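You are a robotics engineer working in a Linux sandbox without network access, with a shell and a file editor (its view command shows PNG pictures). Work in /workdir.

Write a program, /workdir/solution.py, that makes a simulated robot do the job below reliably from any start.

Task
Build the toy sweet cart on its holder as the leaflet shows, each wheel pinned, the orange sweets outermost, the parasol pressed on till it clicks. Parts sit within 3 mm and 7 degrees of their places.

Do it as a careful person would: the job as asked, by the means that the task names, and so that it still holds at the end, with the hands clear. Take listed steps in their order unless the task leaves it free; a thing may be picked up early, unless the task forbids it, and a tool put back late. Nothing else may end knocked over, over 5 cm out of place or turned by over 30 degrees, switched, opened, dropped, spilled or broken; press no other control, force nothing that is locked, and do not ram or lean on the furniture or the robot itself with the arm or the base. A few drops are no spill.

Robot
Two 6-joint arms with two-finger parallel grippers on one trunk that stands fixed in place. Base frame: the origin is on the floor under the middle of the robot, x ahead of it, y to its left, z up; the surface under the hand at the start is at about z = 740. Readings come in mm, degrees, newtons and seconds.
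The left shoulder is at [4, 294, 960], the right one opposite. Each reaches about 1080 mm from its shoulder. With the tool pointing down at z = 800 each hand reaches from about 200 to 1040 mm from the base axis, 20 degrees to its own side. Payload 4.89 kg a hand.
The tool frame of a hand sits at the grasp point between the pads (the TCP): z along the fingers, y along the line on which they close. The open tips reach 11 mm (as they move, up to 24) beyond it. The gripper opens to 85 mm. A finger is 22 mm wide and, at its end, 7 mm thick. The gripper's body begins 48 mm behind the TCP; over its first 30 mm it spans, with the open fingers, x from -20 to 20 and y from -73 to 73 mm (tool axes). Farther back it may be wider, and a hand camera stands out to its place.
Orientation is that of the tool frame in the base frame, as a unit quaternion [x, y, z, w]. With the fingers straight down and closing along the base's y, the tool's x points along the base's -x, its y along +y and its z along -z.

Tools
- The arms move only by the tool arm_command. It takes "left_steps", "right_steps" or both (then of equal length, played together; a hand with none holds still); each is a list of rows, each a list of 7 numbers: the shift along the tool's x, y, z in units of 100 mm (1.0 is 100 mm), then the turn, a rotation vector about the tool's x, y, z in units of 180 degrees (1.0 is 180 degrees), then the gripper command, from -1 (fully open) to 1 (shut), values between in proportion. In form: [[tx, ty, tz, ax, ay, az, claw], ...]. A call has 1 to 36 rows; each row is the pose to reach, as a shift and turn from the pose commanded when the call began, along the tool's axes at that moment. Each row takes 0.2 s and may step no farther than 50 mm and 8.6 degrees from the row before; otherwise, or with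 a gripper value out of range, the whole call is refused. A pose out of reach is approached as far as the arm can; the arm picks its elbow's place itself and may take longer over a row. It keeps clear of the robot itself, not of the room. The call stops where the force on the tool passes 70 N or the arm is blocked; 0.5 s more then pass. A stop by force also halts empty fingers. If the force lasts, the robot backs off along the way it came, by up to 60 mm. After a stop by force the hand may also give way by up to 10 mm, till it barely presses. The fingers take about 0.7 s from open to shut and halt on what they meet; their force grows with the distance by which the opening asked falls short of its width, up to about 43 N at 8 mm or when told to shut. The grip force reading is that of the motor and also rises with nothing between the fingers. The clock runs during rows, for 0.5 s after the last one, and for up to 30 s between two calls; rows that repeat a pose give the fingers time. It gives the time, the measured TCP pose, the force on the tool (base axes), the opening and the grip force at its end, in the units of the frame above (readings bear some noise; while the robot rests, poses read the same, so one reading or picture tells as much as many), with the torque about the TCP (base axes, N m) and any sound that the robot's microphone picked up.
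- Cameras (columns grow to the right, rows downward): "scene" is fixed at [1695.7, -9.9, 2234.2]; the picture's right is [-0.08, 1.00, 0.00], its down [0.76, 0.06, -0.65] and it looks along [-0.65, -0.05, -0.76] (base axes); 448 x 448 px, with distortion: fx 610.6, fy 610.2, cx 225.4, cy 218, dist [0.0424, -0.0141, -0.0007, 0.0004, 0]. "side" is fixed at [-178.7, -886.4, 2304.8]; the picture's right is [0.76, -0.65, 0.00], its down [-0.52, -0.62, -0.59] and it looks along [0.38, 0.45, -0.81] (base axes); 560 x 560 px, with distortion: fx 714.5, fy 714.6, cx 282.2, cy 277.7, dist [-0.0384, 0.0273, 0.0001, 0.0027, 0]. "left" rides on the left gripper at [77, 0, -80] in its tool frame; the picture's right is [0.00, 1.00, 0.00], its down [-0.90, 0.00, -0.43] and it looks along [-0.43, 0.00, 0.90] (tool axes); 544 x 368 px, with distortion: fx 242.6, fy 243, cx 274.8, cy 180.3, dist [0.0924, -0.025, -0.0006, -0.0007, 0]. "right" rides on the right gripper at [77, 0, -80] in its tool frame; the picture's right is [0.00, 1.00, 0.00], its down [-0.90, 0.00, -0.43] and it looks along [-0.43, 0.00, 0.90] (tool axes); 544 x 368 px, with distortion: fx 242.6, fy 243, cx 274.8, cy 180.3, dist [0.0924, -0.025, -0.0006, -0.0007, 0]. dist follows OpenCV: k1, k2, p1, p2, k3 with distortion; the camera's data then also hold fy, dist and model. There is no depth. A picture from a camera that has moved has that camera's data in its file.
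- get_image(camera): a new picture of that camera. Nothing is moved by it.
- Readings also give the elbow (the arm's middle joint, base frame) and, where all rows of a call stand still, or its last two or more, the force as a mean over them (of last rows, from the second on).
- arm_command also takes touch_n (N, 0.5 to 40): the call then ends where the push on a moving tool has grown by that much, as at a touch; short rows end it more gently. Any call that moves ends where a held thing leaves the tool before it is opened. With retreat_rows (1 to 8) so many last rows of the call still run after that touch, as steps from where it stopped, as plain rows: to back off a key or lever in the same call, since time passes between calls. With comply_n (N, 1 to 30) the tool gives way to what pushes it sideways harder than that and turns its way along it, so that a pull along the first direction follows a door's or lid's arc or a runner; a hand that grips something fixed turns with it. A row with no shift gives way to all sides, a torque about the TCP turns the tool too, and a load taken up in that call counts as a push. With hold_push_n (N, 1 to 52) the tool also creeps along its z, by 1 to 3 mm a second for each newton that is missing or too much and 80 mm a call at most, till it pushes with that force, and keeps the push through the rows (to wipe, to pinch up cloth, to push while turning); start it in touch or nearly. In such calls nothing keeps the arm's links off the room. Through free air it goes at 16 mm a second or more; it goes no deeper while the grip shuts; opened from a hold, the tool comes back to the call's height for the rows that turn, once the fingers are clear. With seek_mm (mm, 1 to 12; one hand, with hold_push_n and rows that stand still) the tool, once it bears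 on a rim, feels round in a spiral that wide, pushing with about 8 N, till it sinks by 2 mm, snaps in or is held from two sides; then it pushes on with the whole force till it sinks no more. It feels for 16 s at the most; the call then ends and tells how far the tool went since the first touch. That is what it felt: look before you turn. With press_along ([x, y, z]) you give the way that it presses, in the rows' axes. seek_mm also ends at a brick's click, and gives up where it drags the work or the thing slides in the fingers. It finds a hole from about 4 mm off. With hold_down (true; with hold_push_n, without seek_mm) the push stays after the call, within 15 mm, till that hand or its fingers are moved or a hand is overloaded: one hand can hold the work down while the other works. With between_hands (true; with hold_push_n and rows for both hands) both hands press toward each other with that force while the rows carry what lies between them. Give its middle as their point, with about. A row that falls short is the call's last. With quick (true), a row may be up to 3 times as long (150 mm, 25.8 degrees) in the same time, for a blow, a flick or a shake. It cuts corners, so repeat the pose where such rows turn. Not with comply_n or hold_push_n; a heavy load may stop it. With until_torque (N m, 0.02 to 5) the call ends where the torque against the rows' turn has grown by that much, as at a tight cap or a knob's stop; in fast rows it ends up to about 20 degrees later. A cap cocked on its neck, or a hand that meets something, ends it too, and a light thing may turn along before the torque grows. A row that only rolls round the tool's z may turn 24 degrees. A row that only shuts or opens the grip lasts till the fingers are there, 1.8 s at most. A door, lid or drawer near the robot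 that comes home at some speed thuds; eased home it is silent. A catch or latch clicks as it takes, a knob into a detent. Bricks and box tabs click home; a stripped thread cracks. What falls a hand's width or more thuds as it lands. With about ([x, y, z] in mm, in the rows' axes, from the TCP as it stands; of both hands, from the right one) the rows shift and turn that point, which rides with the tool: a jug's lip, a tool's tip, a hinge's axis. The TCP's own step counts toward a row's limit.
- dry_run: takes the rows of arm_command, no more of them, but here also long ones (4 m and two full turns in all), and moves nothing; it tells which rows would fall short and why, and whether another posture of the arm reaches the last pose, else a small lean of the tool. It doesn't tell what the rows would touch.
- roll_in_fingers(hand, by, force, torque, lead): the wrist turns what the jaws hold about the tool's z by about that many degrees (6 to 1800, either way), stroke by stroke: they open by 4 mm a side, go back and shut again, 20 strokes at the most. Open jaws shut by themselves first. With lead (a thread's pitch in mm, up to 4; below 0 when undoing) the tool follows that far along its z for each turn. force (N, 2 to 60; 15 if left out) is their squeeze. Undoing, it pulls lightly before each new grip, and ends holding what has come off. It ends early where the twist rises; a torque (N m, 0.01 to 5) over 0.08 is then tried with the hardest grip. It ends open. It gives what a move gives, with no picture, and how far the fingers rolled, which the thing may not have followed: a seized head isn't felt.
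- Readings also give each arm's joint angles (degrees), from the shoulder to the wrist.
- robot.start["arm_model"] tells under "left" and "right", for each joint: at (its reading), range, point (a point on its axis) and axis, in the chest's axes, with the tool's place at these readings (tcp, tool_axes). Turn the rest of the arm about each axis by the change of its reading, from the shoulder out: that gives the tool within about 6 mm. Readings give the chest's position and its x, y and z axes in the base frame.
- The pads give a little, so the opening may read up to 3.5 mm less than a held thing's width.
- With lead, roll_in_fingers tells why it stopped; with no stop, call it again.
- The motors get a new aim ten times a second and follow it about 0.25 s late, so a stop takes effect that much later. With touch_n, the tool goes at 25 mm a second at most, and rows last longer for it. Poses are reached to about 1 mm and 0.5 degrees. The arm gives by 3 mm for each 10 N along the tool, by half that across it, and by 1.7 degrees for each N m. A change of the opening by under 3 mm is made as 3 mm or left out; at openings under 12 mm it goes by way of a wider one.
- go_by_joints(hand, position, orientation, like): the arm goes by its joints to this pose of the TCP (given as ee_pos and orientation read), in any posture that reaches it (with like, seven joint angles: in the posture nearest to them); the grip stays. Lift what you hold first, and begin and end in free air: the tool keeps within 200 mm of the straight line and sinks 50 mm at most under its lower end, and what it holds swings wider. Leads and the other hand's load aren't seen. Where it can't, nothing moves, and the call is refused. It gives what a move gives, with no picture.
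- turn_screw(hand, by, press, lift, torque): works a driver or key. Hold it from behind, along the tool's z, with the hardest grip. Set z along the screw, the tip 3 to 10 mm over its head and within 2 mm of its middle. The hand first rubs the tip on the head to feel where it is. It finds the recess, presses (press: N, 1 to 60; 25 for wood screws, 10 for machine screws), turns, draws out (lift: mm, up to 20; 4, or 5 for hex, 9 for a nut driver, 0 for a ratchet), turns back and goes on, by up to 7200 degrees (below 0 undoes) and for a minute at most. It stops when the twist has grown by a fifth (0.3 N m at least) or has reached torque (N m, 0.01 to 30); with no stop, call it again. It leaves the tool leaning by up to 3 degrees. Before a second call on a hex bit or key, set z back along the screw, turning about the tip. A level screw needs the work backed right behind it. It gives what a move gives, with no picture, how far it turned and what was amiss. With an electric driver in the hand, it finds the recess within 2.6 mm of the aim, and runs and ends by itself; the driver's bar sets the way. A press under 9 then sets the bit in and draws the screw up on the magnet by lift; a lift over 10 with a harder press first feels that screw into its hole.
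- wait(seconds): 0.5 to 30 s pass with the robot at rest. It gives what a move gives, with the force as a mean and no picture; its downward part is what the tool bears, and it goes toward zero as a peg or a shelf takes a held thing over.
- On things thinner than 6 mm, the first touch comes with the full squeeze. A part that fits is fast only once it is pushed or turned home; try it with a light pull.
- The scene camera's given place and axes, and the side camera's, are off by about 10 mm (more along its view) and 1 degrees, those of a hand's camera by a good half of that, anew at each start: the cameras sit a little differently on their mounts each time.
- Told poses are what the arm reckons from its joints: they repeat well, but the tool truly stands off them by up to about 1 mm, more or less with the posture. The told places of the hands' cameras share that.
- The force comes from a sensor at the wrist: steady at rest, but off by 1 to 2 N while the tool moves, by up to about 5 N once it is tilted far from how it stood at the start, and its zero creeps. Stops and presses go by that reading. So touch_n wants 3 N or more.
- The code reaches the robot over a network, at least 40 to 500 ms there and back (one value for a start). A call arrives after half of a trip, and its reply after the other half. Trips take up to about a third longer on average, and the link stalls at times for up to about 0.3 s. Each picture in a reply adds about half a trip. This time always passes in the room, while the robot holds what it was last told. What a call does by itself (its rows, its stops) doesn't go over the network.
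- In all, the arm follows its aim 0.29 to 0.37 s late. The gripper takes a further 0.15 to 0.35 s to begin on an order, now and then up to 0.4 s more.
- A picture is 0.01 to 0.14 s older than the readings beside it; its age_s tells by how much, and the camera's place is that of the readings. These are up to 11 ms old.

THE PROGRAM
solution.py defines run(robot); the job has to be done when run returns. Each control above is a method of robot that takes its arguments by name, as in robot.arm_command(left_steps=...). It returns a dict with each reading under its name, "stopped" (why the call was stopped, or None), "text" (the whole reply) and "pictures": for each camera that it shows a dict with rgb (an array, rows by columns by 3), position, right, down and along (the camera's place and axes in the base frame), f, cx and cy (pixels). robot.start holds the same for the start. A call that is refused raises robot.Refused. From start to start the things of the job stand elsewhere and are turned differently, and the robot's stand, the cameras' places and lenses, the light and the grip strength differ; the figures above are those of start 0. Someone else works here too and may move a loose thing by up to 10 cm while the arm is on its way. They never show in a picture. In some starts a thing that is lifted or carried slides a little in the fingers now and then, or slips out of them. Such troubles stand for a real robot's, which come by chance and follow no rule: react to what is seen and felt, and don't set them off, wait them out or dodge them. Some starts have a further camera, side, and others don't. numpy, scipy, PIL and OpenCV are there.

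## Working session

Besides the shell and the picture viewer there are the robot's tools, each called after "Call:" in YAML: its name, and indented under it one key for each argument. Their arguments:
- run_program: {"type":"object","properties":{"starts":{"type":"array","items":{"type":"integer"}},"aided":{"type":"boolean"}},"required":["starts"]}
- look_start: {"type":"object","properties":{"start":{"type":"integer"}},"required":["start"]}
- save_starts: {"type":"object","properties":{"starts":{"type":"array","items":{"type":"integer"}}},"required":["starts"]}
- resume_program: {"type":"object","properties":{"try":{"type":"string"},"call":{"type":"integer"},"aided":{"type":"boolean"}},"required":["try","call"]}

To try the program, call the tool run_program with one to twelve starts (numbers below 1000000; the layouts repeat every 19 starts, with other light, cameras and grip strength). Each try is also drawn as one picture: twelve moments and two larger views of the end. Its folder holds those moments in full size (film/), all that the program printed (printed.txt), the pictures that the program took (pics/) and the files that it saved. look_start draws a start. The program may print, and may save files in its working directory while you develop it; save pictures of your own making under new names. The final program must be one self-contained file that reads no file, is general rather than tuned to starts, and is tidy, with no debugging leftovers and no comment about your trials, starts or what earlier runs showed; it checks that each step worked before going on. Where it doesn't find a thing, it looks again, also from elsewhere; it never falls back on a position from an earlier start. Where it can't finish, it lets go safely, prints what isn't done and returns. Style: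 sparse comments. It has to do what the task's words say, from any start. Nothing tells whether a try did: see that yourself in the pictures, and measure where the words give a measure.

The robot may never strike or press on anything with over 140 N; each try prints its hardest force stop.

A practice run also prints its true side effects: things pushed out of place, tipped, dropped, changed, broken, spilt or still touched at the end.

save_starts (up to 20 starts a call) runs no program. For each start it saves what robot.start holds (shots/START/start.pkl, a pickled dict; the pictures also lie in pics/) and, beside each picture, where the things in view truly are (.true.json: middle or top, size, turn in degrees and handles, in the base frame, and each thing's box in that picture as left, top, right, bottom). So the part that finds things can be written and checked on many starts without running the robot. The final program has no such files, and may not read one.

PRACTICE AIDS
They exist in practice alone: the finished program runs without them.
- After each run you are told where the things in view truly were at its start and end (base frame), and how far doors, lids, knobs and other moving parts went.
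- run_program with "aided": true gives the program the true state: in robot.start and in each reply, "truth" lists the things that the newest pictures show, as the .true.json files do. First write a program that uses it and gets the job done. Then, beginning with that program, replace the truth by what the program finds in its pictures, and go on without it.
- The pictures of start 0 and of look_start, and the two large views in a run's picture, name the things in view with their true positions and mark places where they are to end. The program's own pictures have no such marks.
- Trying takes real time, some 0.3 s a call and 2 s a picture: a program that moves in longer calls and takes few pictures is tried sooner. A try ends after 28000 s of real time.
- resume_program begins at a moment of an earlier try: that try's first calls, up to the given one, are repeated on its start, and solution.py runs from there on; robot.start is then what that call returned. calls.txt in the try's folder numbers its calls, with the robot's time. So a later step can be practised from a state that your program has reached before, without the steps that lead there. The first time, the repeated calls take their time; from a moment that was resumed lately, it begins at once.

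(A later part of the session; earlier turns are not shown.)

```bash
cd /workdir; cat src/a_geometry.py src/b_hand.py
```

```text
"""Builds the toy sweet cart: wheels, pins, short boards, sweets, long boards, pole, parasol.

Lengths are in mm. Poses are 4x4 matrices in the base frame unless a name says otherwise.
"""
import itertools
from functools import cache, partial

import cv2
import numpy as np
from scipy.optimize import least_squares
from scipy.spatial import ConvexHull, cKDTree
from scipy.spatial.transform import Rotation

X, Y, Z = np.eye(3)
inv = np.linalg.inv
norm = np.linalg.norm


# ---------------------------------------------------------------- geometry

def unit(v):
    v = np.asarray(v, float)
    return v / np.maximum(norm(v, axis=-1, keepdims=True), 1e-12)


def pose(position=(0, 0, 0), rotation=None):
    m = np.eye(4)
    m[:3, 3] = position
    if rotation is not None:
        m[:3, :3] = rotation
    return m


def shift(x=0.0, y=0.0, z=0.0):
    return pose((x, y, z))


def twist(d):
    """Pose from a shift (mm) and a rotation vector (degrees)."""
    return pose(d[:3], cv2.Rodrigues(np.radians(np.asarray(d[3:6], float)))[0])


def untwist(m):
    return np.r_[m[:3, 3], Rotation.from_matrix(m[:3, :3]).as_rotvec(degrees=True)]


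def turn(axis, degrees):
    return twist(np.r_[0, 0, 0, np.asarray(axis) * degrees])


def apply(m, points):
    return np.asarray(points, float) @ m[:3, :3].T + m[:3, 3]


def moved(m, offset):
    return pose(m[:3, 3] + offset, m[:3, :3])


def angle_between(a, b):
    return np.degrees(np.arccos(np.clip(unit(a) @ unit(b), -1, 1)))


def angle_of(m):
    return np.degrees(np.arccos(np.clip((np.trace(m[:3, :3]) - 1) / 2, -1, 1)))


def heading(v):
    return np.degrees(np.arctan2(v[1], v[0]))


def swing(a, b):
    """The least rotation that takes direction a to b."""
    axis = np.cross(a, b)
    if norm(axis) < 1e-9:
        axis = np.cross(a, X if abs(unit(a)[0]) < 0.9 else Y)
    return turn(unit(axis), angle_between(a, b))


def box(x0, x1, y0, y1, z0, z1):
    return np.array(list(itertools.product((x0, x1), (y0, y1), (z0, z1))), float)


def ring(radius, z=0.0, n=32):
    a = np.arange(n) * 2 * np.pi / n
    radius = radius * (1 + (np.pi / n) ** 2 / 3)
    return np.c_[radius * np.cos(a), radius * np.sin(a), np.full(n, float(z))]


def lathe(*profile, n=24):
    return np.vstack([ring(r, z, n) for r, z in profile])


def rod(a, b, radius, n=10):
    a, b = np.asarray(a, float), np.asarray(b, float)
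    return apply(moved(swing(Z, b - a), a), lathe((radius, 0), (radius, norm(b - a)), n=n))


def rectangle(x0, x1, y0, y1, z):
    return np.array([(x0, y0, z), (x1, y0, z), (x1, y1, z), (x0, y1, z)], float)


class Shape:
    """Convex painted solids, plus marks: closed outlines on them with a paint on their left."""

    def __init__(self, solids, marks=()):
        groups = [points for points, _ in list(solids) + list(marks)]
        ends = np.cumsum([len(g) for g in groups])
        spans = [np.arange(e - len(g), e) for g, e in zip(groups, ends)]
        self.points = np.vstack(groups)
        self.solids = spans[:len(solids)]
        self.paints = np.array([paint for _, paint in solids])
        self.marks = [(span, paint) for span, (_, paint) in zip(spans[len(solids):], marks)]
        self.hulls = [ConvexHull(points) for points, _ in solids]
        planes = [np.unique(h.equations.round(5), axis=0) for h in self.hulls]
        self.planes = np.vstack(planes)
        self.first_plane = np.cumsum([0] + [len(p) for p in planes[:-1]])
        self.middle = (self.points.min(0) + self.points.max(0)) / 2
        self.radius = norm(self.points - self.middle, axis=1).max()
        cloud = np.random.default_rng(0).uniform(self.points.min(0), self.points.max(0), (1500, 3))
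        self.core = cloud[self.distance(cloud) < -0.5][:300]
        self._skins = {}

    def entry(self, eye, targets):
        """For each ray and solid: where the ray enters (1 at its target), or inf."""
        slope = (targets - eye).astype(np.float32) @ self.planes[:, :3].T.astype(np.float32)
        height = (self.planes[:, :3] @ eye + self.planes[:, 3]).astype(np.float32)
        slope[np.abs(slope) < 1e-7] = 1e-7
        t = -height / slope
        enter = np.maximum.reduceat(np.where(slope < 0, t, 0), self.first_plane, axis=1)
        leave = np.minimum.reduceat(np.where(slope > 0, t, np.inf), self.first_plane, axis=1)
        return np.where(enter < leave, enter, np.inf)

    def distance(self, points):
        heights = points @ self.planes[:, :3].T + self.planes[:, 3]
        return np.maximum.reduceat(heights, self.first_plane, axis=1).min(1)

    def skin(self, spacing):
        """Points that cover the surface."""
        if spacing not in self._skins:
            found = []
            for hull in self.hulls:
                for a, b, c in hull.points[hull.simplices]:
                    n = int(max(norm(b - a), norm(c - a), norm(c - b)) / spacing * 1.3) + 1
                    i, j = np.triu_indices(n + 1)
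                    found.append(a + np.outer(i / n, b - a) + np.outer((n - j) / n, c - a))
            found = np.vstack(found)
            found = found[np.argsort(-norm(found - self.middle, axis=1))]
            self._skins[spacing] = found[np.unique(np.floor(found / spacing), axis=0, return_index=True)[1]]
        return self._skins[spacing]

    def outline(self, to_camera, view, spacing):
        """Samples along silhouettes and marks: end points, fractions, picture normals, paints."""
        q = apply(to_camera, self.points)
        uv = view.pixels(q)
        loops = [(span[cv2.convexHull(uv[span].astype(np.float32), returnPoints=False)[:, 0]], paint, k)
                 for k, (span, paint) in enumerate(zip(self.solids, self.paints)) if q[span, 2].min() > 15]
        loops += [(span[::-1], paint, -1) for span, paint in self.marks if q[span, 2].min() > 15]
        if not loops:
            return None
        i = np.concatenate([loop for loop, _, _ in loops])
        j = np.concatenate([np.roll(loop, -1) for loop, _, _ in loops])
        paint, solid = (np.concatenate([np.full(len(loop[0]), loop[k]) for loop in loops]) for k in (1, 2))
        step = uv[j] - uv[i]
        length = np.minimum(norm(step, axis=1), 1500) + 1e-9
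        total = np.cumsum(length)
        at = np.arange(spacing / 2, total[-1], spacing)
        k = np.searchsorted(total, at)
        t = 1 - (total[k] - at) / length[k]
        return i[k], j[k], t, unit(step[k] @ np.array([[0, -1], [1, 0]])), paint[k], solid[k]


# ---------------------------------------------------------------- the hands

TABLE = 740.0
WIDE = 85.0
MOUNT = pose((76.8, 0, -79.95), np.c_[Y, unit((-0.9026, 0, -0.4305)), unit((-0.4305, 0, 0.9026))])
DOWNWARD = pose(rotation=np.diag([-1.0, 1, -1]))


class Trouble(Exception):
    """A step did not go as it should."""


def fingertip(opening):
    """How far the tips reach beyond the TCP."""
    return np.sqrt(57 ** 2 - (opening / 2 - 6) ** 2) - 33


class Gripper:
    """The links at one opening, as rounded bars in the tool frame; y is mirrored."""

    def __init__(self, opening):
        h, tip = opening / 2, fingertip(opening)
        drive = 0.58 - np.arcsin((h - 5.7) / 57.5)
        knuckle = 30.6 + 31.7 * np.cos(drive), -83.5 + 31.7 * np.sin(drive)
        # x from and to, y and z of both ends, half width, rounding, margin
        links = np.array([
            (-11, 11, h + 3.5, tip, h + 3.5, tip - 37, 3.5, 0, 0),
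            (-7.5, 7.5, h + 9, tip - 8, h + 9, tip - 38, 3.5, 0, 0),
            (-13.5, 13.5, h + 7.5, tip - 44.5, h + 25.5, tip - 51, 0, 6.5, 0),
            (-13.5, 13.5, h + 25.5, tip - 51, *knuckle, 0, 6.5, 1),
            (-19.5, 19.5, h + 7.5, tip - 44.5, 13.2, -77.5, 0, 6.5, 1),
            (-8, 8, *knuckle, 30.6, -83.5, 0, 8, 1),
            (-20, 20, 0, -57, 0, -100, 14, 8, 1),
            (-20, 20, 14, -57, 32, -83, 0, 9, 1),
            (-38, 38, 0, -96, 0, -150, 38, 0, 1),
            (-57, -20, 0, -81, 0, -124, 22, 0, 3),
            (20, 99, 0, -79, 0, -125, 17, 0, 4)], np.float32)
        self.x, self.half_x = links[:, :2].mean(1)[:, None], np.ptp(links[:, :2], axis=1)[:, None] / 2
        self.middle, span = (links[:, 2:4] + links[:, 4:6]) / 2, links[:, 4:6] - links[:, 2:4]
        self.half_length = norm(span, axis=1)[:, None] / 2
        self.along = span / self.half_length / 2
        self.across = self.along[:, ::-1] * np.float32((1, -1))
        self.half_width, self.rounding, self.margin = links[:, 6:7], links[:, 7:8], links[:, 8]
        self.corners = np.stack([
            np.c_[self.x + a * self.half_x, self.middle + b * self.along * (self.half_length + self.rounding)
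                  + c * self.across * (self.half_width + self.rounding)] for a, b, c in box(-1, 1, -1, 1, -1, 1)], 1)

    def distances(self, points):
        """From each link to the nearest of some points, given as three rows."""
        flat = np.stack([np.abs(points[1]), points[2]])
        along, across = (np.maximum(np.abs(axis @ flat - (axis * self.middle).sum(1)[:, None]) - half, 0)
                         for axis, half in ((self.along, self.half_length), (self.across, self.half_width)))
        beside = np.maximum(np.sqrt(along ** 2 + across ** 2) - self.rounding, 0)
        squares = beside ** 2 + np.maximum(np.abs(points[0] - self.x) - self.half_x, 0) ** 2
        return np.sqrt(squares.min(1, initial=1e4))


gripper = cache(Gripper)


class Hand:
    def __init__(self, robot, name):
        self.robot, self.name = robot, name
        self.side = 1 if name == "left" else -1
        model = robot.start["arm_model"][name]
        points, axes = np.array(model["point"], float), np.array(model["axis"], float)
        self.base = np.array(robot.start["chest position"]) + points[0]
        self.upper = norm(np.cross(points[3] - points[1], axes[1]))
        self.fore = norm(np.cross(points[4] - points[3], axes[1]))
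        self.offset = (points[5] - points[0]) @ axes[1]
        self.wrist = abs((points[6] - points[5]) @ axes[5])
        self.length = abs((model["tcp"] - points[5]) @ axes[6])
        self.limits = np.delete(np.array(model["range"], float), 2, axis=0)
        self.limits[2, 0] = 8
        self.limits[4] = (18, 158)
        self.last = None, None
        self.mount = MOUNT
        self.calibrated = False
        self.balance = None
        self.claw = -1.0
        self.clicked = False
        self.held, self.load, self.gripped, self.width = None, None, None, 0.0
        self.read(robot.start)

    def read(self, reply):
        self.reply = reply
        self.tool = pose(reply[self.name + "_ee_pos"],
                         Rotation.from_quat(reply[self.name + "_orientation"]).as_matrix())
        self.opening = float(np.clip(reply[self.name + "_opening"], 0, WIDE))
        self.force = np.array(reply[self.name + "_contact_force"], float)
        self.clicked |= "click" in reply.get("text", "").lower()

    def posture(self, tool):
        """Joint angles and the chain of points from the wrist to the elbow, or None."""
        if tool.tobytes() != self.last[0]:
            self.last = tool.tobytes(), self.solve(tool)
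        return self.last[1]

    def solve(self, tool):
        centre = tool[:3, 3] - self.length * tool[:3, 2] - self.base
        out = np.hypot(centre[0], centre[1])
        if out < abs(self.offset) + 90:
            return None
        yaw = np.arctan2(centre[1], centre[0]) - np.arcsin(self.offset / out)
        ahead, across = np.array([np.cos(yaw), np.sin(yaw), 0]), np.array([-np.sin(yaw), np.cos(yaw), 0])
        pitch = np.arctan2(-tool[:3, 2] @ ahead, -tool[2, 2])
        link = np.cos(pitch) * ahead - np.sin(pitch) * Z
        end = centre - self.wrist * link
        r, h = end @ ahead, end[2]
        bend = (r * r + h * h - self.upper ** 2 - self.fore ** 2) / (2 * self.upper * self.fore)
        if abs(bend) > 1:
            return None
        bend = np.arccos(bend)
        lift = np.arctan2(r, h) - np.arctan2(self.fore * np.sin(bend), self.upper + self.fore * np.cos(bend))
        angles = np.degrees([-self.side * yaw, lift, bend, lift + bend - pitch,
                             np.arccos(np.clip(-self.side * tool[:3, 2] @ across, -1, 1)),
                             np.arctan2(-self.side * tool[:3, 1] @ link, -tool[:3, 0] @ link)])
        elbow = self.upper * (np.sin(lift) * ahead + np.cos(lift) * Z)
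        chain = np.array([centre + 55 * tool[:3, 2], centre, end, end - self.offset * across, elbow])
        return angles, chain + self.base

    def spare(self, tool):
        """The degrees left to the nearest limit of a joint."""
        found = self.posture(tool)
        if found is None:
            return -90.0
        return (np.ptp(self.limits, axis=1) / 2 - np.abs(found[0] - self.limits.mean(1))).min()

    def reaches(self, tool, spare=4):
        return self.spare(tool) > spare

    def line(self, start, end, step=45.0, degrees=8.0):
        """Poses on a straight line, with the last joint turning evenly; None if out of reach."""
        first, last = self.posture(start), self.posture(end)
        if first is None or last is None:
            return None
        lean = untwist(swing(start[:3, 2], end[:3, 2]))
        count = int(max(norm(end[:3, 3] - start[:3, 3]) / step, angle_of(inv(start) @ end) / degrees)) + 1
        while count < 150:
            poses = []
            for t in np.arange(1, count + 1) / count:
                p = pose(start[:3, 3] * (1 - t) + end[:3, 3] * t, (twist(lean * t) @ start)[:3, :3])
                found = self.posture(p)
                if found is None:
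                    return None
                poses.append(p @ turn(Z, self.side * (found[0][5] - first[0][5] * (1 - t) - last[0][5] * t)))
            most = max(angle_of(inv(a) @ b) for a, b in zip([start] + poses, poses))
            if most <= degrees:
                return poses if all(self.reaches(p, spare=0) for p in poses) else None
            count = max(count + 1, int(count * most / degrees))
        return None

    def command(self, steps, **options):
        """Runs rows given as poses relative to the tool as it stands."""
        rows = [[*map(float, untwist(s) / (100, 100, 100, 180, 180, 180)), self.claw] for s in steps]
        self.read(self.robot.arm_command(**{self.name + "_steps": rows}, **options))
        return self.reply["stopped"]

    def follow(self, poses, **options):
        poses = list(poses)
        while poses:
            steps = [inv(self.tool) @ p for p in poses[:34]]
            turned = [k for k, s in enumerate(steps) if angle_of(s) > 160]
            steps = steps[:turned[0]] if turned else steps
            poses = poses[len(steps):]
            stopped = self.command(steps if poses or options else steps + steps[-1:], **options)
            if stopped:
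                return stopped
        return None

    def nudge(self, step, pace=20.0, **options):
        """A straight move, given in the tool's own frame."""
        d = untwist(step)
        count = int(max(norm(d[:3]) / pace, norm(d[3:]) / 6)) + 1
        return self.command([twist(d * k / count) for k in (*range(1, count + 1), count)], **options)

    def slide(self, offset, **options):
        """A straight move, given in the base frame."""
        return self.nudge(pose(self.tool[:3, :3].T @ offset), **options)

    def set_opening(self, opening):
        self.claw = float(np.clip(1 - 2 * opening / WIDE, -1, 1))

    def grip(self, opening):
        self.set_opening(opening)
        self.command([pose()] * 2)

    def picture(self):
        view = View(self.robot.get_image(camera=self.name)["pictures"][self.name], self)
        self.tool = view.tool
        return view
```

```bash
cd /workdir; cat src/g_job.py
```

```text
# ---------------------------------------------------------------- the job

CHASSIS_VIEWS = ((90, 78, 230), (0, 50, 260), (-60, 42, 250), (-90, 80, 230), (-120, 42, 250), (-160, 64, 240))


def standing_spreads(thing, sideways, yaw):
    spins = thing.kind.round and abs(thing.place[2, 2]) > 0.95
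    return sideways, sideways, 0.5, 0.3, 0.3, 0.01 if spins else yaw


def split(legs, length):
    """The legs up to a length along them, and the rest."""
    near, far = [], []
    for leg in legs:
        share = np.clip(length / max(norm(leg), 1e-6), 0, 1)
        near += [leg * share] * int(share > 0)
        far += [leg * (1 - share)] * int(share < 1)
        length -= norm(leg)
    return near, far


class Job:
    def __init__(self, robot):
        self.hands = [Hand(robot, name) for name in ("left", "right")]
        self.steps = leaflet_steps()
        self.things = []
        self.parked = set()
        self.troubles = 0

    @property
    def chassis(self):
        return self.things[0]

    def room(self, hand):
        return Room(without(self.things, hand.held))

    # ---- moving

    def go(self, hand, tool):
        """Travels through free air, with the other hand out of the way."""
        for other in without(self.hands, hand):
            self.park(other)
        self.parked.discard(hand)
        self.travel(hand, tool)

    def park(self, hand):
        if hand not in self.parked:
            self.travel(hand, shift(350, 580 * hand.side, 1090) @ DOWNWARD)
            self.parked.add(hand)

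    def travel(self, hand, tool):
        if len(self.things) < 2:
            poses = hand.line(hand.tool, tool)
        else:
            self.back_out(hand)
            poses = self.room(hand).route(hand, hand.tool, tool, hand.opening, hand.load)
        if poses is None:
            raise Trouble("no free way")
        if hand.follow(poses) or norm(hand.tool[:3, 3] - tool[:3, 3]) > 8:
            raise Trouble("the arm was stopped on its way")

    def back_out(self, hand):
        if hand.tool[2, 3] < TABLE + 140:
            way = self.room(hand).way_out(hand, hand.tool, hand.opening, hand.load)
            self.walk(hand, way[1] if way else [-30 * hand.tool[:3, 2], 60 * Z], guard=None if way else 15)

    def walk(self, hand, legs, end=None, guard=None, pace=20.0):
        """Straight legs; given an end pose, the legs that lead up from it, walked backward."""
        if end is None:
            corners = [hand.tool] + [moved(hand.tool, offset) for offset in np.cumsum(legs, axis=0)]
        else:
            corners = [hand.tool] + [moved(end, sum(legs[:k], np.zeros(3))) for k in range(len(legs))][::-1]
        poses = []
        for a, b in zip(corners, corners[1:]):
            step = untwist(inv(a) @ b)
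            count = int(max(norm(step[:3]) / pace, norm(step[3:]) / 6)) + 1
            poses += [a @ twist(step * k / count) for k in (*range(1, count + 1), count)]
        if poses and hand.follow(poses, **({"touch_n": guard} if guard else {})):
            raise Trouble("the hand met something")

    # ---- looking

    def look(self, hand, target, distance, azimuth, elevation):
        """A list with the view from there, or an empty one if the hand can't get there."""
        tool = view_pose(np.asarray(target, float), distance, azimuth, elevation)
        if not hand.reaches(tool) or (len(self.things) > 1 and self.room(hand).gaps(hand, tool, WIDE).min() < 24):
            return []
        hand.set_opening(WIDE)
        try:
            self.go(hand, tool)
        except Trouble:
            return []
        return [hand.picture()]

    def survey(self):
        views = []
        for hand in self.hands:
            own = self.look(hand, (640, 30 * hand.side, 790), 380, 0, 76)
            for x, y in itertools.product((540, 760), (0, 200, -200)):
                self.things = self.things or list(filter(None, [find_chassis(own[-1:])]))
                own += [] if self.things else self.look(hand, (x, y, 790), 380, 0, 76)
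            if not self.things:
                raise Trouble("the chassis is not to be seen")
            views += self.look_over_table(hand, 0)
            for tilt in (0, 8):
                for azimuth, elevation, distance in () if hand.calibrated else CHASSIS_VIEWS:
                    own += self.look(hand, self.chassis.place[:3, 3] + 50 * Z, distance + 3 * tilt,
                                     azimuth * hand.side + 2 * tilt, min(elevation + tilt, 80))
                if hand.calibrated or calibrate(hand, own[-7:], self.chassis):
                    break
            else:
                raise Trouble(f"the {hand.name} camera's views don't agree")
            log("cal", hand.dbg, self.chassis.place[:3, 3])  #dbg
            views += own + self.look_over_table(hand, 1)
        for view in views:
            view.mask_fingers()
        self.chassis.place = max((self.chassis.place @ turn(Z, flip) for flip in (0, 180)),
                                 key=lambda place: Fit(CHASSIS.shape, place, own, [0.3] * 6, (2,)).score)
        self.find(FIXTURES + PARTS, views)
        for kind in FIXTURES + PARTS:
            log(kind.name, [(round(t.score, 2), t.centre.round(1)) for t in self.things if t.kind is kind])  #dbg

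    def look_over_table(self, hand, crosswise):
        if crosswise:
            sights = [((650, y * hand.side, TABLE), 350, -90 * hand.side, 76) for y in (110, 310, 510)]
        else:
            sights = [((x, 320 * hand.side, TABLE), d, 0, 76) for x, d in ((860, 390), (650, 320), (420, 320))]
        return [view for sight in sights for view in self.look(hand, *sight)]

    def missing(self, kind):
        return kind.count - sum(t.kind is kind for t in self.things)

    def find(self, kinds, views):
        for kind in kinds:
            if self.missing(kind) and views:
                self.things += search(kind, views, self.things, self.missing(kind))

    def look_round(self, target, count=3, distance=210, hands=None):
        """Views of a spot from several sides, none of them hidden."""
        views, probe = [], moved(pose(), target)
        hands = hands or sorted(self.hands, key=lambda h: h in self.parked)
        for hand in hands:
            sights = []
            for azimuth, elevation in itertools.product(range(0, 360, 30), (75, 58, 42, 30)):
                tool = view_pose(target, distance, azimuth, elevation)
                eye = (tool @ MOUNT)[:3, 3]
                hidden = np.mean([any((t.shape.entry(apply(inv(t.place), eye), apply(inv(t.place), [target + d])) < 0.97).any()
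                                      for t in self.things if norm(t.centre - target) < t.shape.radius + 150
                                      and norm(t.centre - target) > 1) for d in (0, 9 * X, -9 * X, 9 * Y, -9 * Y)])
                if hidden < 0.7 and hand.reaches(tool):
                    sights.append((unit(eye - target), tool, hidden, azimuth, elevation))
            while sights and len(views) < count:
                def worth(sight):
                    apart = min((angle_between(sight[0], v.pose[:3, 3] - target) for v in views), default=0)
                    return min(apart, 55) - 60 * sight[2] + sight[4] / 5 - angle_of(inv(hand.tool) @ sight[1]) / 8
                best = max(range(len(sights)), key=lambda k: worth(sights[k]))
                views += self.look(hand, target, distance, *sights.pop(best)[3:])
        return views

    def doubted(self, view, spot, reach=200):
        """Loose things near a spot that the view should show where they are thought to be, but doesn't."""
        found = []
        for thing in self.things[1:]:
            others = without(self.things, thing)
            if (thing.seat is None and thing is not view.hand.held and thing.kind not in (LEAFLET, BOTTLE, PAINT_BOX)
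                    and norm((thing.centre - spot)[:2]) < reach and view.share_seen(thing.shape, thing.place, others) > 0.6):
                fit = Fit(thing.shape, thing.place, [view], standing_spreads(thing, 1.5, 2), (3, 2), others=others)
                if fit.seen > 25 and fit.score < 0.25:
                    log("doubt", thing.kind.name, thing.centre, fit.score, fit.seen)  #dbg
                    found.append(thing)
        return found

    def find_again(self, thing, spot=None):
        """Looks for a thing round where it was last, then ever farther."""
        spot = np.r_[(thing.centre if spot is None else spot)[:2], TABLE + 15]
        self.things = without(self.things, thing)
        views = []
        for count, distance in ((3, 230), (4, 300)):
            views += self.look_round(spot, count, distance)
            if self.claim(thing, views):
                return
        self.find_anywhere(thing, views)

    def find_anywhere(self, thing, views=()):
        views = list(views)
        for hand in self.hands:
            views += self.look_over_table(hand, 0) + self.look_over_table(hand, 1)
        for attempt in range(3):
            if self.claim(thing, views):
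                return
            for x, y in ((-90, 0), (90, 0), (0, -90), (0, 90)) if attempt < 2 else ():
                views += self.look_round(apply(self.chassis.place, (x * (1 + attempt), y * (1 + 2 * attempt), 10)), 3, 240)

    def claim(self, thing, views):
        found = search(thing.kind, views, self.things, 1) if views else []
        for new in found:
            log("found", thing.kind.name, new.centre, new.score)  #dbg
            thing.place = new.place
            self.things.append(thing)
        return bool(found)

    def sight_chassis(self, view):
        """The chassis as this view sees it, free of the arm's own error."""
        fit = Fit(CHASSIS.shape, self.chassis.place, [view], (1, 1, 0.8, 0.2, 0.2, 0.25), (3, 2, 1.5),
                  frame=pose(view.tool[:3, 3]), others=self.things[1:])
        log("chassis", fit.change, round(fit.score, 2), fit.seen)  #dbg
        return fit.place if fit.score > 0.4 else self.chassis.place

    def sight_load(self, hand, view):
        """Finds how the part sits in the fingers now."""
        part, frame = hand.held, view.tool @ shift(z=fingertip(hand.opening) - 8)
        loose = 3 if part.kind in (ORANGE, WHITE) else 0.7
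        fit = Fit(part.shape, view.tool @ hand.gripped, [view], (0.7, 0.7, 0.7, loose, 2, loose), (4, 3, 2, 1.5), frame)
        log("load", fit.change, round(fit.score, 2), fit.seen)  #dbg
        slid = Fit(part.shape, view.tool @ hand.gripped, [view], (6, 0.7, 6, loose, 10, loose), (10, 7, 5, 3, 2, 1.5), frame)
        log("slid", slid.change, round(slid.score, 2), slid.seen)  #dbg
        if slid.score > fit.score + 0.12 or (slid.score > fit.score - 0.03 and norm(fit.change[:3]) > 2):
            fit = slid
            hand.gripped = inv(view.tool) @ fit.place
        if fit.score < 0.25:
            raise Trouble("it doesn't sit in the fingers as it should")
        part.place = fit.place
        hand.load.place = inv(view.tool) @ fit.place

    def check_hold(self, hand):
        if abs(hand.opening - hand.width) > 3.5:
            raise Trouble(f"the fingers stand at {hand.opening:.1f} mm")

    # ---- handling

    def take(self, move):
        """Picks a part up. False if things no longer stand as planned."""
        hand, part, stop = move.hand, move.part, move.take
        near, far = split(stop.empty, 62)
        hand.set_opening(stop.opening)
        self.go(hand, moved(stop.tool, sum(stop.empty)))
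        self.walk(hand, far, moved(stop.tool, sum(near)), pace=35)
        view = hand.picture()
        fit = Fit(part.shape, part.place, [view], standing_spreads(part, 2.5, 5), (5, 3, 2, 1.5), others=without(self.things, part))
        log("take", fit.change, round(fit.score, 2), fit.seen)  #dbg
        changed = without(self.doubted(view, part.centre), part) + [part] * int(fit.seen > 12 and fit.score < 0.35)
        for thing in changed:
            self.find_again(thing)
        if changed:
            return False
        change = fit.place @ inv(part.place) if fit.seen > 12 else pose()
        part.place = change @ part.place
        if norm(fit.change[:3]) > 4:
            return False
        tool = change @ stop.tool
        self.walk(hand, near, tool, guard=7, pace=10)
        hand.nudge(inv(hand.tool) @ tool, touch_n=5)
        error = inv(hand.tool) @ tool
        log("error", untwist(error))  #dbg
        hand.grip(0)
        hand.held, hand.width = part, stop.grasp.width
        hand.gripped = shift(error[0, 3], 0, error[2, 3]) @ stop.grasp.load
        hand.load = Thing(part.kind, hand.gripped)
        log("grip", hand.opening)  #dbg
        self.check_hold(hand)
        if part.seat is not None:
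            part.seat.part = part.seat = None
        self.walk(hand, [stop.rise] + stop.loaded)
        self.check_hold(hand)
        return True

    def bring(self, hand, stop, short):
        """Carries the load to where its way in begins, or this much short of that."""
        near, far = split(stop.loaded, short)
        self.go(hand, moved(stop.tool, stop.rise + sum(stop.loaded)))
        self.check_hold(hand)
        self.walk(hand, far, moved(stop.tool, stop.rise + sum(near, np.zeros(3))), pace=30)
        self.check_hold(hand)
        return near

    def let_go(self, hand, stop):
        hand.grip(max(stop.opening, hand.width + 8))
        hand.held.place = hand.tool @ hand.load.place
        hand.held, hand.load = None, None
        self.walk(hand, split(stop.empty, 62)[0], pace=15)

    def set_down(self, move):
        hand, part, stop = move.hand, move.part, move.leave
        near = self.bring(hand, stop, 30)
        self.sight_load(hand, hand.picture())
        tool = stop.place @ inv(hand.load.place)
        if angle_of(inv(tool) @ stop.tool) > 8 or not move.take.grasp.true:
            tool = stop.tool
        self.walk(hand, near, moved(tool, 5 * Z), guard=5)
        hand.slide(-7 * Z, pace=1.5, touch_n=3)
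        self.let_go(hand, stop)
        part.asides += 1
        part.place = stop.place
        fit = Fit(part.shape, part.place, [hand.picture()], standing_spreads(part, 6, 15), (8, 5, 3, 2, 1.5),
                  others=without(self.things, part))
        log("down", fit.change, round(fit.score, 2), fit.seen)  #dbg
        if fit.score > 0.45:
            part.place = fit.place
        else:
            self.find_again(part)

    def line_up(self, hand, seat, spin, above):
        """Steers the load over its seat by sight; returns the seat's pose as the hand has to aim for it."""
        for attempt in range(5):
            view = hand.picture()
            self.sight_load(hand, view)
            goal = self.sight_chassis(view) @ seat.place @ spin
            part = hand.held.place
            if seat.kind.round:
                goal = pose(goal[:3, 3], (swing(part[:3, 2], goal[:3, 2]) @ part)[:3, :3])
            error = untwist(inv(part) @ goal @ shift(z=above))
            log("line", error)  #dbg
            if norm(error[:2]) < 0.3 and norm(error[3:]) < (1.0 if seat.kind.round else 0.3) and abs(error[2]) < 1.5:
                break
            if hand.nudge(inv(view.tool) @ goal @ shift(z=above) @ inv(hand.load.place), pace=5, touch_n=5):
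                hand.slide(goal[:3, 2] * 4)
        return goal

    def insert(self, hand, seat, goal):
        up = goal[:3, 2]
        free = hand.force
        blind = hand.tool @ MOUNT
        blind = unit(np.cross(up, np.cross(hand.held.centre - blind[:3, 3], up)))
        step = seat.play

        def left():
            return ((hand.tool @ hand.load.place)[:3, 3] - goal[:3, 3]) @ up

        at = np.zeros(3)
        for a, b in ((0, 0), (1, 0), (-1, 0), (2, 0), (-2, 0), (0, 1), (0, -1), (1, 1), (-1, -1), (1, -1), (-1, 1)):
            offset = step * (a * blind + b * np.cross(up, blind))
            if a or b:
                hand.slide(up * (seat.travel - 1.5 - left()))
                hand.slide(offset - at)
            at = offset
            stopped = hand.slide(-up * (left() + 3), pace=2.5, touch_n=5)
            log("poke", a, b, stopped, round(left(), 2), hand.force - free, untwist(inv(goal) @ hand.tool @ hand.load.place))  #dbg
            self.check_hold(hand)
            if left() < seat.travel - 7:
                break
        else:
            hand.slide(up * (seat.travel - left()))
            raise Trouble("it doesn't go in")
        for force in (8, 12, 18):
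            if left() < 1:
                break
            side = hand.force - free
            hand.slide(0.15 * (side - up * (side @ up)) + up * 0.5)
            stopped = hand.slide(-up * (left() + 4), pace=2.5, touch_n=force)
            log("push", force, stopped, round(left(), 2), hand.force - free, untwist(inv(goal) @ hand.tool @ hand.load.place))  #dbg

    def mount(self, move):
        hand, part, stop, seat = move.hand, move.part, move.leave, move.seat
        near = self.bring(hand, stop, 15)
        spin = inv(self.chassis.place @ seat.place) @ stop.place
        self.sight_load(hand, hand.picture())
        self.walk(hand, near, moved(stop.place @ inv(hand.load.place), stop.rise), guard=6, pace=5)
        goal = self.line_up(hand, seat, spin, seat.travel)
        hand.clicked = False
        self.insert(hand, seat, goal)
        if seat.kind is PARASOL:
            for force in (20, 35, 45):
                if not hand.clicked:
                    hand.slide(-goal[:3, 2] * 22, pace=2, touch_n=force)
                    log("press", hand.reply["text"])  #dbg
        self.let_go(hand, stop)
        part.seat, seat.part, part.place = seat, part, stop.place
        view = hand.picture()
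        goal = self.sight_chassis(view) @ seat.place @ spin
        fit = Fit(part.shape, goal, [view], (0.7, 0.7, 5, 4, 4, 0.5), (6, 4, 3, 2, 1.5), goal, without(self.things, part))
        log("seated", fit.change, round(fit.score, 2), fit.seen)  #dbg
        if seat.kind is POLE:
            self.steps[-1][0].place = seat.place @ shift(z=POLE_LENGTH)

    def recover(self, move):
        hand, part = move.hand, move.part
        if hand.held is not None:
            part.place = hand.tool @ hand.load.place
            if hand.opening > 3:
                self.back_out(hand)
                planner = Planner(self.hands, without(self.things, part))
                spot = next(planner.free_spots(part))
                self.go(hand, pose((*spot, TABLE + 200), hand.tool[:3, :3]))
                hand.slide(-200 * Z, pace=5, touch_n=4)
                part.place = hand.tool @ hand.load.place
            hand.grip(min(hand.opening + 16, WIDE))
            hand.held, hand.load = None, None
        self.back_out(hand)
        self.find_again(part)

    def carry_out(self, move):
        log("MOVE", move.part.kind.name, move.hand.name, "seat" if move.seat else "aside",  #dbg
            (move.part.centre - self.chassis.place[:3, 3]).round(), move.leave.place[:3, 3] - self.chassis.place[:3, 3],  #dbg
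            round(angle_between(move.take.tool[:3, 2], -Z)), round(angle_between(move.leave.tool[:3, 2], -Z)))  #dbg
        try:
            if self.take(move):
                (self.mount if move.seat else self.set_down)(move)
                return
        except Trouble as trouble:
            print(f"{move.part.kind.name}: {trouble}; trying again")
            move.part.failures.append((move.hand, move.take.grasp))
            self.recover(move)
        self.troubles += 1
        if self.troubles > 12:
            raise Trouble("too many things went wrong")

    def build(self):
        self.survey()
        while move := Planner(self.hands, self.things).early_move(self.steps):
            self.carry_out(move)
        for seats in self.steps:
            while free := [seat for seat in seats if seat.part is None]:
                move = Planner(self.hands, self.things).next_move(free)
                if move is None:
                    raise Trouble(f"no way to fit a {free[0].kind.name}")
                self.carry_out(move)


def run(robot):
    job = Job(robot)
    try:
        job.build()
    except Trouble as trouble:
        print(f"Stopped: {trouble}")
    for hand in job.hands:
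        job.park(hand)
```

```bash
cd /workdir; cat src/f_plan.py
```

```text
# ---------------------------------------------------------------- grasps and seats

class Grasp:
    """A tool pose in the part's frame. Only a true grasp holds the part well enough to fit it.

    A skew grasp spans more than the part's width, and turns the part as the fingers shut.
    """

    def __init__(self, tool, width, cost, true, span=None, settled=None):
        self.tool, self.width, self.cost, self.true = tool, width, cost, true
        self.span = width if span is None else span
        self.load = inv(tool if settled is None else settled)


def over(x, low, lean, yaw, width):
    """The tool over a spot along x, with the pads' lowest corner this low."""
    edge = 11 * np.clip(lean / 40, -1, 1)
    height = low + (11 - abs(edge)) * abs(np.sin(np.radians(lean)))
    return shift(x, 0, height) @ turn(Z, yaw) @ turn(Y, lean) @ shift(-edge, 0, fingertip(width)) @ DOWNWARD


def grasps(rest, width, spots, low, leans, yaw=0, true=True, cost=0.0):
    return [Grasp(inv(rest) @ over(x, low, lean, yaw, width) @ turn(Z, roll), width, cost + abs(x - spots[0]) / 20, true)
            for x, lean, roll in itertools.product(spots, leans, (0, 180))]


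@cache
def makeshift_grasps(kind):
    """A wide spread of grasps that just serve to draw a part out of a tight place."""
    spots, lows, bank, faces = {
        PIN: ((-13, -4), (1.2, 1.6), 12, [(0, 12, 48, 1), (0, 12, 48, 1), (90, 30, 20, 4)]),
        SHORT: ((-21, 21), (3, 22), 0, [(0, 9, 50, 1), (0, 9, 50, 1), (90, 56, 15, 3)]),
        LONG: ((-67, 67), (3, 22), 0, [(0, 9, 35, 1)]),
        ORANGE: ((0, 0), (2, 11), 20, [(0, 30, 8, 1)]), WHITE: ((0, 0), (2, 11), 20, [(0, 30, 8, 1)]),
    }.get(kind, (0, 0, 0, []))
    rest, random, found = kind.rests[0].place, np.random.default_rng(0), []
    for face, width, most, cost in faces * ((150 if kind in (ORANGE, WHITE) else 1800) // max(len(faces), 1)):
        x = random.uniform(*spots) if face == 0 else kind.rests[0].middle[0] / 3
        skew, roll = random.uniform(-most, most), random.uniform(-bank, bank) * random.integers(2)
        lean = 66 * random.uniform() ** 0.6 * random.choice((-1, 1))
        settled = over(0, random.uniform(*lows), lean, face, width) @ turn(Z, roll + 180 * (lean < random.uniform(-40, 40)))
        settled = moved(settled, (x, 0, (width / 2 + 13) * abs(settled[2, 1])))
        tool = shift(x) @ turn(Z, skew) @ shift(-x) @ settled
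        between = apply(inv(tool) @ rest, kind.shape.skin(1.5))
        between = between[(np.abs(between[:, 0]) < 12) & (between[:, 2] < fingertip(width) + 1), 1]
        if len(between) > 30:
            tool, span = tool @ shift(y=(between.min() + between.max()) / 2), max(np.ptp(between), width)
            found.append(Grasp(inv(rest) @ tool, width, cost + abs(skew) / 15 + abs(roll) / 6, False, span,
                               inv(rest) @ settled))
    return found


def board_grasps(spots):
    return grasps(pose(), 9, spots, 15, (0, 20, -20, 40, -40, 55, -55))


def sweet_grasps():
    return (grasps(pose(), 30, (0,), 9, (0, 20, 40, 55, 65))
            + grasps(lying(15.1), 30, (-21,), 3, (-45,), cost=1))


EITHER_WAY = (0, 25, -25, 45, -45, 60, -60)
GRASPS = {
    WHEEL: grasps(lying(28), 56, (0,), 16, EITHER_WAY[:5]) + grasps(shift(z=11), 56, (0,), 2, (45,), cost=1),
    PIN: (grasps(lying(6), 12, (-12,), 1.5, (-45, -38, -52))
          + grasps(lying(6), 12, (-8,), 1.5, EITHER_WAY, true=False)),
    SHORT: (board_grasps((0, 16, -16)) + grasps(pose(), 56, (0,), 15, EITHER_WAY, 90, cost=2)
            + grasps(turn(Z, 90) @ SHORT.rests[1].place, 56, (26,), 1.5, (45,), cost=2)),
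    LONG: board_grasps((0, 25, -25, 45, -45, 62, -62)),
    ORANGE: sweet_grasps(), WHITE: sweet_grasps(),
    POLE: (grasps(pose(), 12, (0,), POLE_LENGTH - 24, (0, 20, 40))
           + grasps(lying(6), 12, (-POLE_LENGTH + 25,), 1.5, (-45,), cost=1)
           + grasps(lying(6), 12, (-POLE_LENGTH / 2,), 1.5, EITHER_WAY, true=False)),
    PARASOL: grasps(pose(), 15, (0,), 26, (0, 15))}


class Seat:
    """Where a part belongs on the chassis. It comes in along its own z from this far."""

    def __init__(self, kind, place, travel, play=1.0):
        self.kind, self.place, self.travel, self.play = kind, place, travel, play
        self.part = None


def leaflet_steps():
    corners = list(itertools.product((-1, 1), repeat=2))
    return [
        [Seat(WHEEL, shift(s * AXLE[0], side * 66.3, AXLE[1]) @ turn(Z, -90 * side) @ lying(0), 45, 1.5) for s, side in corners],
        [Seat(PIN, shift(s * AXLE[0], side * PIN_HOLE, AXLE[1] + 6), 17, 1.3) for s, side in corners],
        [Seat(SHORT, shift(s * 92, 0, DECK - 7) @ turn(Z, 90), 11) for s in (-1, 1)],
        [Seat(kind, shift(s * x, 0, DECK - 5), 9) for kind, x in ((WHITE, 30), (ORANGE, 64)) for s in (-1, 1)],
        [Seat(LONG, shift(0, s * 37, DECK - 7), 11) for s in (-1, 1)],
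        [Seat(POLE, shift(z=72), 26)],
        [Seat(PARASOL, shift(z=72 + POLE_LENGTH), 12, 1.5)]]


# ---------------------------------------------------------------- keeping clear

FAR = 32.0
TIGHT = 1.2
ARM_RADIUS = 60.0


def crowding(gaps):
    return (np.maximum(8 - gaps, 0) ** 2).sum() / 8


def along_chain(chain, count=5):
    t = np.linspace(0, 1, count)[:, None, None]
    return (chain[:-1] * (1 - t) + chain[1:] * t).reshape(-1, 3)


class Room:
    """The things that a hand has to keep clear of. A load is a Thing placed in the tool frame."""

    def __init__(self, things):
        points = np.vstack([apply(t.place, t.kind.skin) for t in things] + [np.zeros((1, 3))])
        self.points = np.ascontiguousarray(points.T, np.float32)
        self.tree = cKDTree(points, balanced_tree=False)
        self.middle = next((t.place[1, 3] for t in things if t.kind is CHASSIS), 0.0)

    def within(self, frame, low, high):
        """The points near a box in a frame, as three rows of coordinates in that frame."""
        back = inv(frame).astype(np.float32)
        points = back[:3, :3] @ self.points + back[:3, 3:]
        near = (points > np.float32(low - FAR)[:, None]) & (points < np.float32(high + FAR)[:, None])
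        return points[:, near[0] & near[1] & near[2]]

    def gaps(self, hand, tool, opening, load=None):
        """The room left round the fingers, round the rest of the arm and round the load."""
        links, up = gripper(round(opening)), tool[2, :3]
        heights = tool[2, 3] - TABLE + (links.corners @ (up[0], -abs(up[1]), up[2])).min(1)
        if heights.min() < 0.7 or not hand.reaches(tool):
            return np.zeros(3)
        near = self.within(tool, np.array([-57, -75, -150]), np.array([99, 75, 24]))
        links = np.minimum(links.distances(near), heights + 6) - links.margin
        arm = along_chain(hand.posture(tool)[1])
        arm = min(self.tree.query(arm, distance_upper_bound=ARM_RADIUS + FAR)[0].min(),
                  arm[:, 2].min() - TABLE, 780 - np.abs(arm[:, 1] - self.middle).max()) - ARM_RADIUS
        carried = FAR if load is None else self.gap_round(load.shape, tool @ load.place)
        return np.minimum([links[:3].min(), min(links[3:].min(), arm), carried], FAR)

    def gap_round(self, shape, place):
        near = self.within(place, shape.points.min(0), shape.points.max(0)).T
        lowest = apply(place, shape.points)[:, 2].min() - TABLE
        return min(shape.distance(near).min() if len(near) else FAR, lowest + 8)

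    def sweep(self, hand, tool, legs, opening, load=None):
        """The least gaps along some straight legs, or None if they are too tight."""
        least = self.gaps(hand, tool, opening, load)
        needed, gaps = np.array([TIGHT, TIGHT, min(TIGHT, least[2] - 0.4)]), least
        for leg in legs:
            left = norm(leg)
            while left > 0 and (least >= needed).all():
                step = min(left, max(gaps.min(), 4))
                tool, left = moved(tool, unit(leg) * step), left - step
                gaps = self.gaps(hand, tool, opening, load)
                least = np.minimum(least, gaps)
        return least if (least >= needed).all() else None

    def way_out(self, hand, tool, opening, load=None):
        """The cost and the legs of the best way from a pose up into free air, or None."""
        back = -tool[:3, 2]
        ways = [[65 * back], [30 * back], []]
        if load is not None:
            ways = [[], [65 * back]]
        ways += [[3 * Z, length * turn(Z, heading(back) + a)[:3, 0]]
                 for length in (35, 70, 110) for a in (0, 25, -25, 50, -50, 90, -90)]
        floor, best = crowding(self.gaps(hand, tool, opening, load)), None
        for k, legs in enumerate(ways):
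            if best is not None and best[0] < floor + 0.07 * k + 0.3:
                break
            legs = legs + [Z * max(TABLE + 150 - tool[2, 3] - sum(leg[2] for leg in legs), 20)]
            gaps = self.sweep(hand, tool, legs, opening, load)
            if gaps is not None and (best is None or crowding(gaps) + 0.07 * k < best[0]):
                best = crowding(gaps) + 0.07 * k, legs
        return best

    def route(self, hand, start, end, opening, load=None):
        """Poses from one free pose to another, straight or over the top; or None."""
        needed = 22
        for height, side_step in itertools.product((0, 930, 990, 1060, 1130), (False, True)):
            a, b = (moved(p, Z * max(height - p[2, 3], 0)) for p in (start, end))
            corners = [a, b]
            if side_step:
                corners.insert(1, shift(520, (a[1, 3] + b[1, 3]) / 2, max(a[2, 3], b[2, 3])) @ DOWNWARD)
            lines = [hand.line(p, q) for p, q in zip(corners, corners[1:])]
            if None in lines or any(self.gaps(hand, p, opening, load).min() < needed for p in [a] + sum(lines, [])):
                continue
            if all(p[2, 3] >= height or self.sweep(hand, p, [q[:3, 3] - p[:3, 3]], opening, load) is not None
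                   for p, q in ((start, a), (end, b))):
                rise, fall = (hand.line(p, q) if p[2, 3] != q[2, 3] else [] for p, q in ((start, a), (b, end)))
                if rise is not None and fall is not None:
                    return rise + sum(lines, []) + fall
        return None


# ---------------------------------------------------------------- planning a move

def cheapest(options, limit=np.inf, enough=3):
    """Options are pairs of a least cost and a function that returns (cost, result) or None."""
    best = None
    for floor, work_out in sorted(options, key=lambda option: option[0])[:30]:
        if floor >= limit - 0.4 or (enough <= 0 and floor >= limit - 2.5):
            break
        found = work_out()
        enough -= found is not None
        if found is not None and found[0] < limit:
            best, limit = found, found[0]
    return best


def upright(kind, place):
    """The same place, with a round part spun so that its x points up."""
    if kind.round and abs(place[2, 2]) < 0.95:
        return place @ turn(Z, heading(place[2, :2]))
    return place


class Stop:
    """A pose at which the hand takes or leaves a part, with its ways up, empty and loaded."""

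    def __init__(self, place, grasp, opening, rise, empty, loaded):
        self.place, self.grasp, self.opening = place, grasp, opening
        self.tool = place @ grasp.tool
        self.rise, self.empty, self.loaded = rise, empty, loaded


class Site:
    """The stops at one place of a part. It leaves by rise before it is free to go any way."""

    def __init__(self, kind, place, others, rise=np.zeros(3), seated=False):
        self.kind, self.place, self.rise, self.seated = kind, upright(kind, place), rise, seated
        self.room = Room(others)
        self.with_part = Room(others + [Thing(kind, place)])
        self.places = self.place @ np.array(kind.turns[:24 if seated else None])
        self.known, self.starts = {}, {}

    def options(self, hand, grasp):
        if (hand, grasp) not in self.starts:
            found = []
            tools = self.places @ grasp.tool
            tips = tools[:, 2, 3] + tools[:, 2, 2] * fingertip(grasp.width) - np.abs(tools[:, 2, :2]) @ (11, grasp.width / 2 + 9)
            for k in np.flatnonzero((tools[:, 2, 2] < -0.39) & (np.abs(tools[:, 2, 1]) < 0.55) & (tips > TABLE)):
                tool, lean = tools[k], np.degrees(np.arccos(min(-tools[k, 2, 2], 1)))
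                if not hand.reaches(tool):
                    continue
                strain = (lean / 60 + 3 * abs(tool[2, 1]) + max(-tool[2, 0], 0)
                          + 3 * ramp(hand.spare(tool), 20, 4))
                shut = self.room.gaps(hand, tool, grasp.width)
                for spare, extra in () if shut.min() < TIGHT else ((4, 0),) if self.seated else ((8, 0), (3.5, 1)):
                    opening = min(grasp.span + 2 * spare, WIDE)
                    gaps = np.minimum(self.room.gaps(hand, tool, opening), shut)
                    if gaps.min() >= TIGHT:
                        found.append((strain + extra + crowding(gaps), strain + extra, self.places[k], opening))
                    if gaps.min() >= 8:
                        break
            self.starts[hand, grasp] = found
        return self.starts[hand, grasp]

    def floor(self, hand, grasp):
        return min((option[0] for option in self.options(hand, grasp)), default=np.inf)

    def best(self, hand, grasp):
        def work_out(floor, strain, place, opening):
            tool, load = place @ grasp.tool, Thing(self.kind, grasp.load)
            if self.room.sweep(hand, tool, [self.rise], grasp.width) is None:
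                return None
            empty = self.with_part.way_out(hand, tool, opening)
            loaded = empty and self.room.way_out(hand, moved(tool, self.rise), grasp.width, load)
            if not loaded:
                return None
            return (max(floor, strain + empty[0]) + loaded[0] / 2,
                    Stop(place, grasp, opening, self.rise, empty[1], loaded[1]))

        if (hand, grasp) not in self.known:
            options = sorted(self.options(hand, grasp), key=lambda option: option[0])[:5]
            self.known[hand, grasp] = cheapest([(o[0], partial(work_out, *o)) for o in options], enough=1)
        return self.known[hand, grasp]


class Move:
    def __init__(self, hand, part, take, leave, seat=None):
        self.hand, self.part, self.take, self.leave, self.seat = hand, part, take, leave, seat


def without(things, *gone):
    return [t for t in things if t not in gone]


def site_of(part, things):
    others = without(things, part)
    if part.seat is not None:
        return Site(part.kind, part.place, others, part.place[:3, 2] * part.seat.travel)
    racked = any(overlap(part, t) > 0.01 for t in others if nested(t, part))
    return Site(part.kind, part.place, others, Z * 26.0 * racked)


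def in_the_way(part, seat, chassis):
    place = chassis.place @ seat.place
    return any(Room([part]).gap_round(seat.kind.shape, place @ shift(z=z)) < 6 for z in np.linspace(0, seat.travel, 4)
               if norm(part.centre - place[:3, 3]) < 200)


class Planner:
    """Plans moves among things that stand still. The first thing is the chassis."""

    def __init__(self, hands, things):
        self.hands, self.things, self.chassis = hands, things, things[0]
        self.goals = {}

    def goal(self, seat, part):
        """The site of a seat once the part is picked up; None while another is in the way."""
        place = self.chassis.place @ seat.place
        near = part if norm(part.centre - place[:3, 3]) < 220 else None
        if (seat, near) not in self.goals:
            others = without(self.things, near)
            blocked = any(in_the_way(t, seat, self.chassis) for t in others if t.kind in PARTS and t.seat is None)
            self.goals[seat, near] = None if blocked else Site(seat.kind, place, others, place[:3, 2] * seat.travel, True)
        return self.goals[seat, near]

    def effort(self, part, site, hand, grasp):
        across = max(hand.side * (self.chassis.place[1, 3] - site.place[1, 3]), 0)
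        return grasp.cost + 1.5 * part.failures.count((hand, grasp)) + across / 150

    def direct(self, part, seats, limit=np.inf, site=None):
        """The cost and the move that takes a part to one of the seats; or None."""
        def work_out(hand, grasp, seat, cost):
            take = site.best(hand, grasp)
            leave = take and self.goal(seat, part).best(hand, grasp)
            return leave and (cost + take[0] + leave[0], Move(hand, part, take[1], leave[1], seat))

        site, options = site or site_of(part, self.things), []
        for hand, grasp, seat in itertools.product(self.hands, GRASPS[part.kind], seats):
            cost = self.effort(part, site, hand, grasp)
            goal = grasp.true and seat.kind is part.kind and cost + site.floor(hand, grasp) < limit and self.goal(seat, part)
            if goal:
                cost += norm(site.place[:2, 3] - goal.place[:2, 3]) / 400
                options.append((cost + site.floor(hand, grasp) + goal.floor(hand, grasp),
                                partial(work_out, hand, grasp, seat, cost)))
        return cheapest(options, limit)

    def takes(self, part):
        """For each hand the cost and the stop of the best way to take a part, the cheapest first."""
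        def work_out(hand, grasp, cost):
            take = site.best(hand, grasp)
            return take and (cost + take[0], hand, take[1])

        def best(hand, choice):
            costs = [(grasp, self.effort(part, site, hand, grasp)) for grasp in choice]
            return cheapest([(cost + site.floor(hand, grasp), partial(work_out, hand, grasp, cost)) for grasp, cost in costs])

        site = site_of(part, self.things)
        found = [best(hand, GRASPS[part.kind]) for hand in self.hands]
        if not any(take and take[0] < 6 for take in found):
            found += [best(hand, makeshift_grasps(part.kind)) for hand in self.hands]
        return sorted(filter(None, found), key=lambda take: take[0])

    def free_spots(self, part):
        """Spots on the table, off the chassis and clear of other things, the handiest first."""
        grid = np.stack(np.meshgrid(np.arange(-180, 200, 20), np.arange(-480, 481, 20)), -1).reshape(-1, 2)
        grid = grid[np.abs(grid).max(1) > 150 + part.shape.radius] + self.chassis.place[:2, 3]
        clear = cKDTree(Room(without(self.things, part)).points[:2].T).query(grid)[0] - part.shape.radius
        worth = np.minimum(clear, 70) - 0.1 * norm(grid - part.centre[:2], axis=1) - 1000 * (clear < 12)
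        worth -= 0.15 * np.abs(grid[:, 1] - self.chassis.place[1, 3]) + 0.3 * np.maximum(440 - grid[:, 0], 0)
        while worth.max() > -500:
            spot = grid[worth.argmax()]
            worth[norm(grid - spot, axis=1) < 90] = -1000
            yield spot

    def aside(self, part, seats=()):
        """The cost and the move that sets a part down where it is easy to take to one of the seats."""
        best, others = None, without(self.things, part)
        for k, spot in enumerate(itertools.islice(self.free_spots(part), 8)):
            if k == 0:
                takes = self.takes(part)
            if not takes or (best is not None and best[0] < takes[0][0] + 5 + 2 * k + 7 * bool(seats)):
                break
            rest = part.kind.rests[0]
            for yaw in range(0, rest.period or 1, 45):
                site = Site(part.kind, shift(*spot, TABLE) @ turn(Z, yaw) @ rest.place, others)
                leaves = [(cost + leave[0], Move(hand, part, take, leave[1])) for cost, hand, take in takes
                          for leave in [site.best(hand, take.grasp)] if leave]
                if leaves:
                    cost, move = min(leaves, key=lambda leave: leave[0])
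                    limit = np.inf if best is None else best[0]
                    onward = self.direct(part, seats, limit - cost, site) if seats else (0,)
                    if onward and cost + onward[0] < limit:
                        best = cost + onward[0], move
        return best

    def next_move(self, seats):
        """The best move toward filling one of the seats: straight there, or making way for that."""
        parts = [t for t in self.things if t.seat is None and any(seat.kind is t.kind for seat in seats)]
        best = None
        for part in sorted(parts, key=lambda t: norm(t.centre - self.chassis.centre))[::-1]:
            best = self.direct(part, seats, best[0] if best else np.inf) or best
        for part in parts if best is None or best[0] > 15 else ():
            found = self.aside(part, seats)
            if found and (best is None or found[0] < best[0] + 3 - 4 * part.asides):
                best = found
                break
        return best[1] if best else self.clearing_move(parts, seats)

    def clearing_move(self, parts, seats):
        spots = [t.centre for t in parts] + [apply(self.chassis.place, seat.place[:3, 3]) for seat in seats]
        loose = [t for t in self.things if t.kind in PARTS and t.seat is None and t.asides < 3]
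        away = {t: min(norm(t.centre - spot) + 999 * np.array_equal(t.centre, spot) for spot in spots) - t.shape.radius
                for t in loose}
        for blocker in sorted((t for t in loose if away[t] < 150), key=away.get):
            found = self.aside(blocker)
            if found:
                return found[1]
        return None

    def early_move(self, steps):
        """A move for a part that is in the way of a wheel, or that would be shut in by its turn."""
        moves = []
        for part in self.things:
            if part.kind not in PARTS or part.seat or part.asides or norm(part.centre - self.chassis.centre) > 230:
                continue
            k = next(k for k, seats in enumerate(steps) if any(seat.kind is part.kind for seat in seats))
            earlier = [seat for seats in steps[:k + 1] for seat in seats if seat.part is None]
            gone = {seat.kind for seats in steps[:k] for seat in seats}
            later = Planner(self.hands, [t for t in self.things if t.seat or t.kind not in gone]
                            + [Thing(seat.kind, self.chassis.place @ seat.place) for seat in earlier]).takes(part)
            blocks = any(in_the_way(part, seat, self.chassis) for seat in earlier if seat.kind is WHEEL)
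            if blocks or not later or later[0][0] > 4:
                now = self.takes(part)
                if now and (blocks or not later or later[0][0] > now[0][0] + 1.5):
                    moves.append((now[0][0], part, [seat for seat in steps[k] if seat.part is None]))
        for _, part, seats in sorted(moves, key=lambda move: move[0]):
            found = self.aside(part, seats) or self.aside(part)
            if found:
                return found[1]
        return None
```

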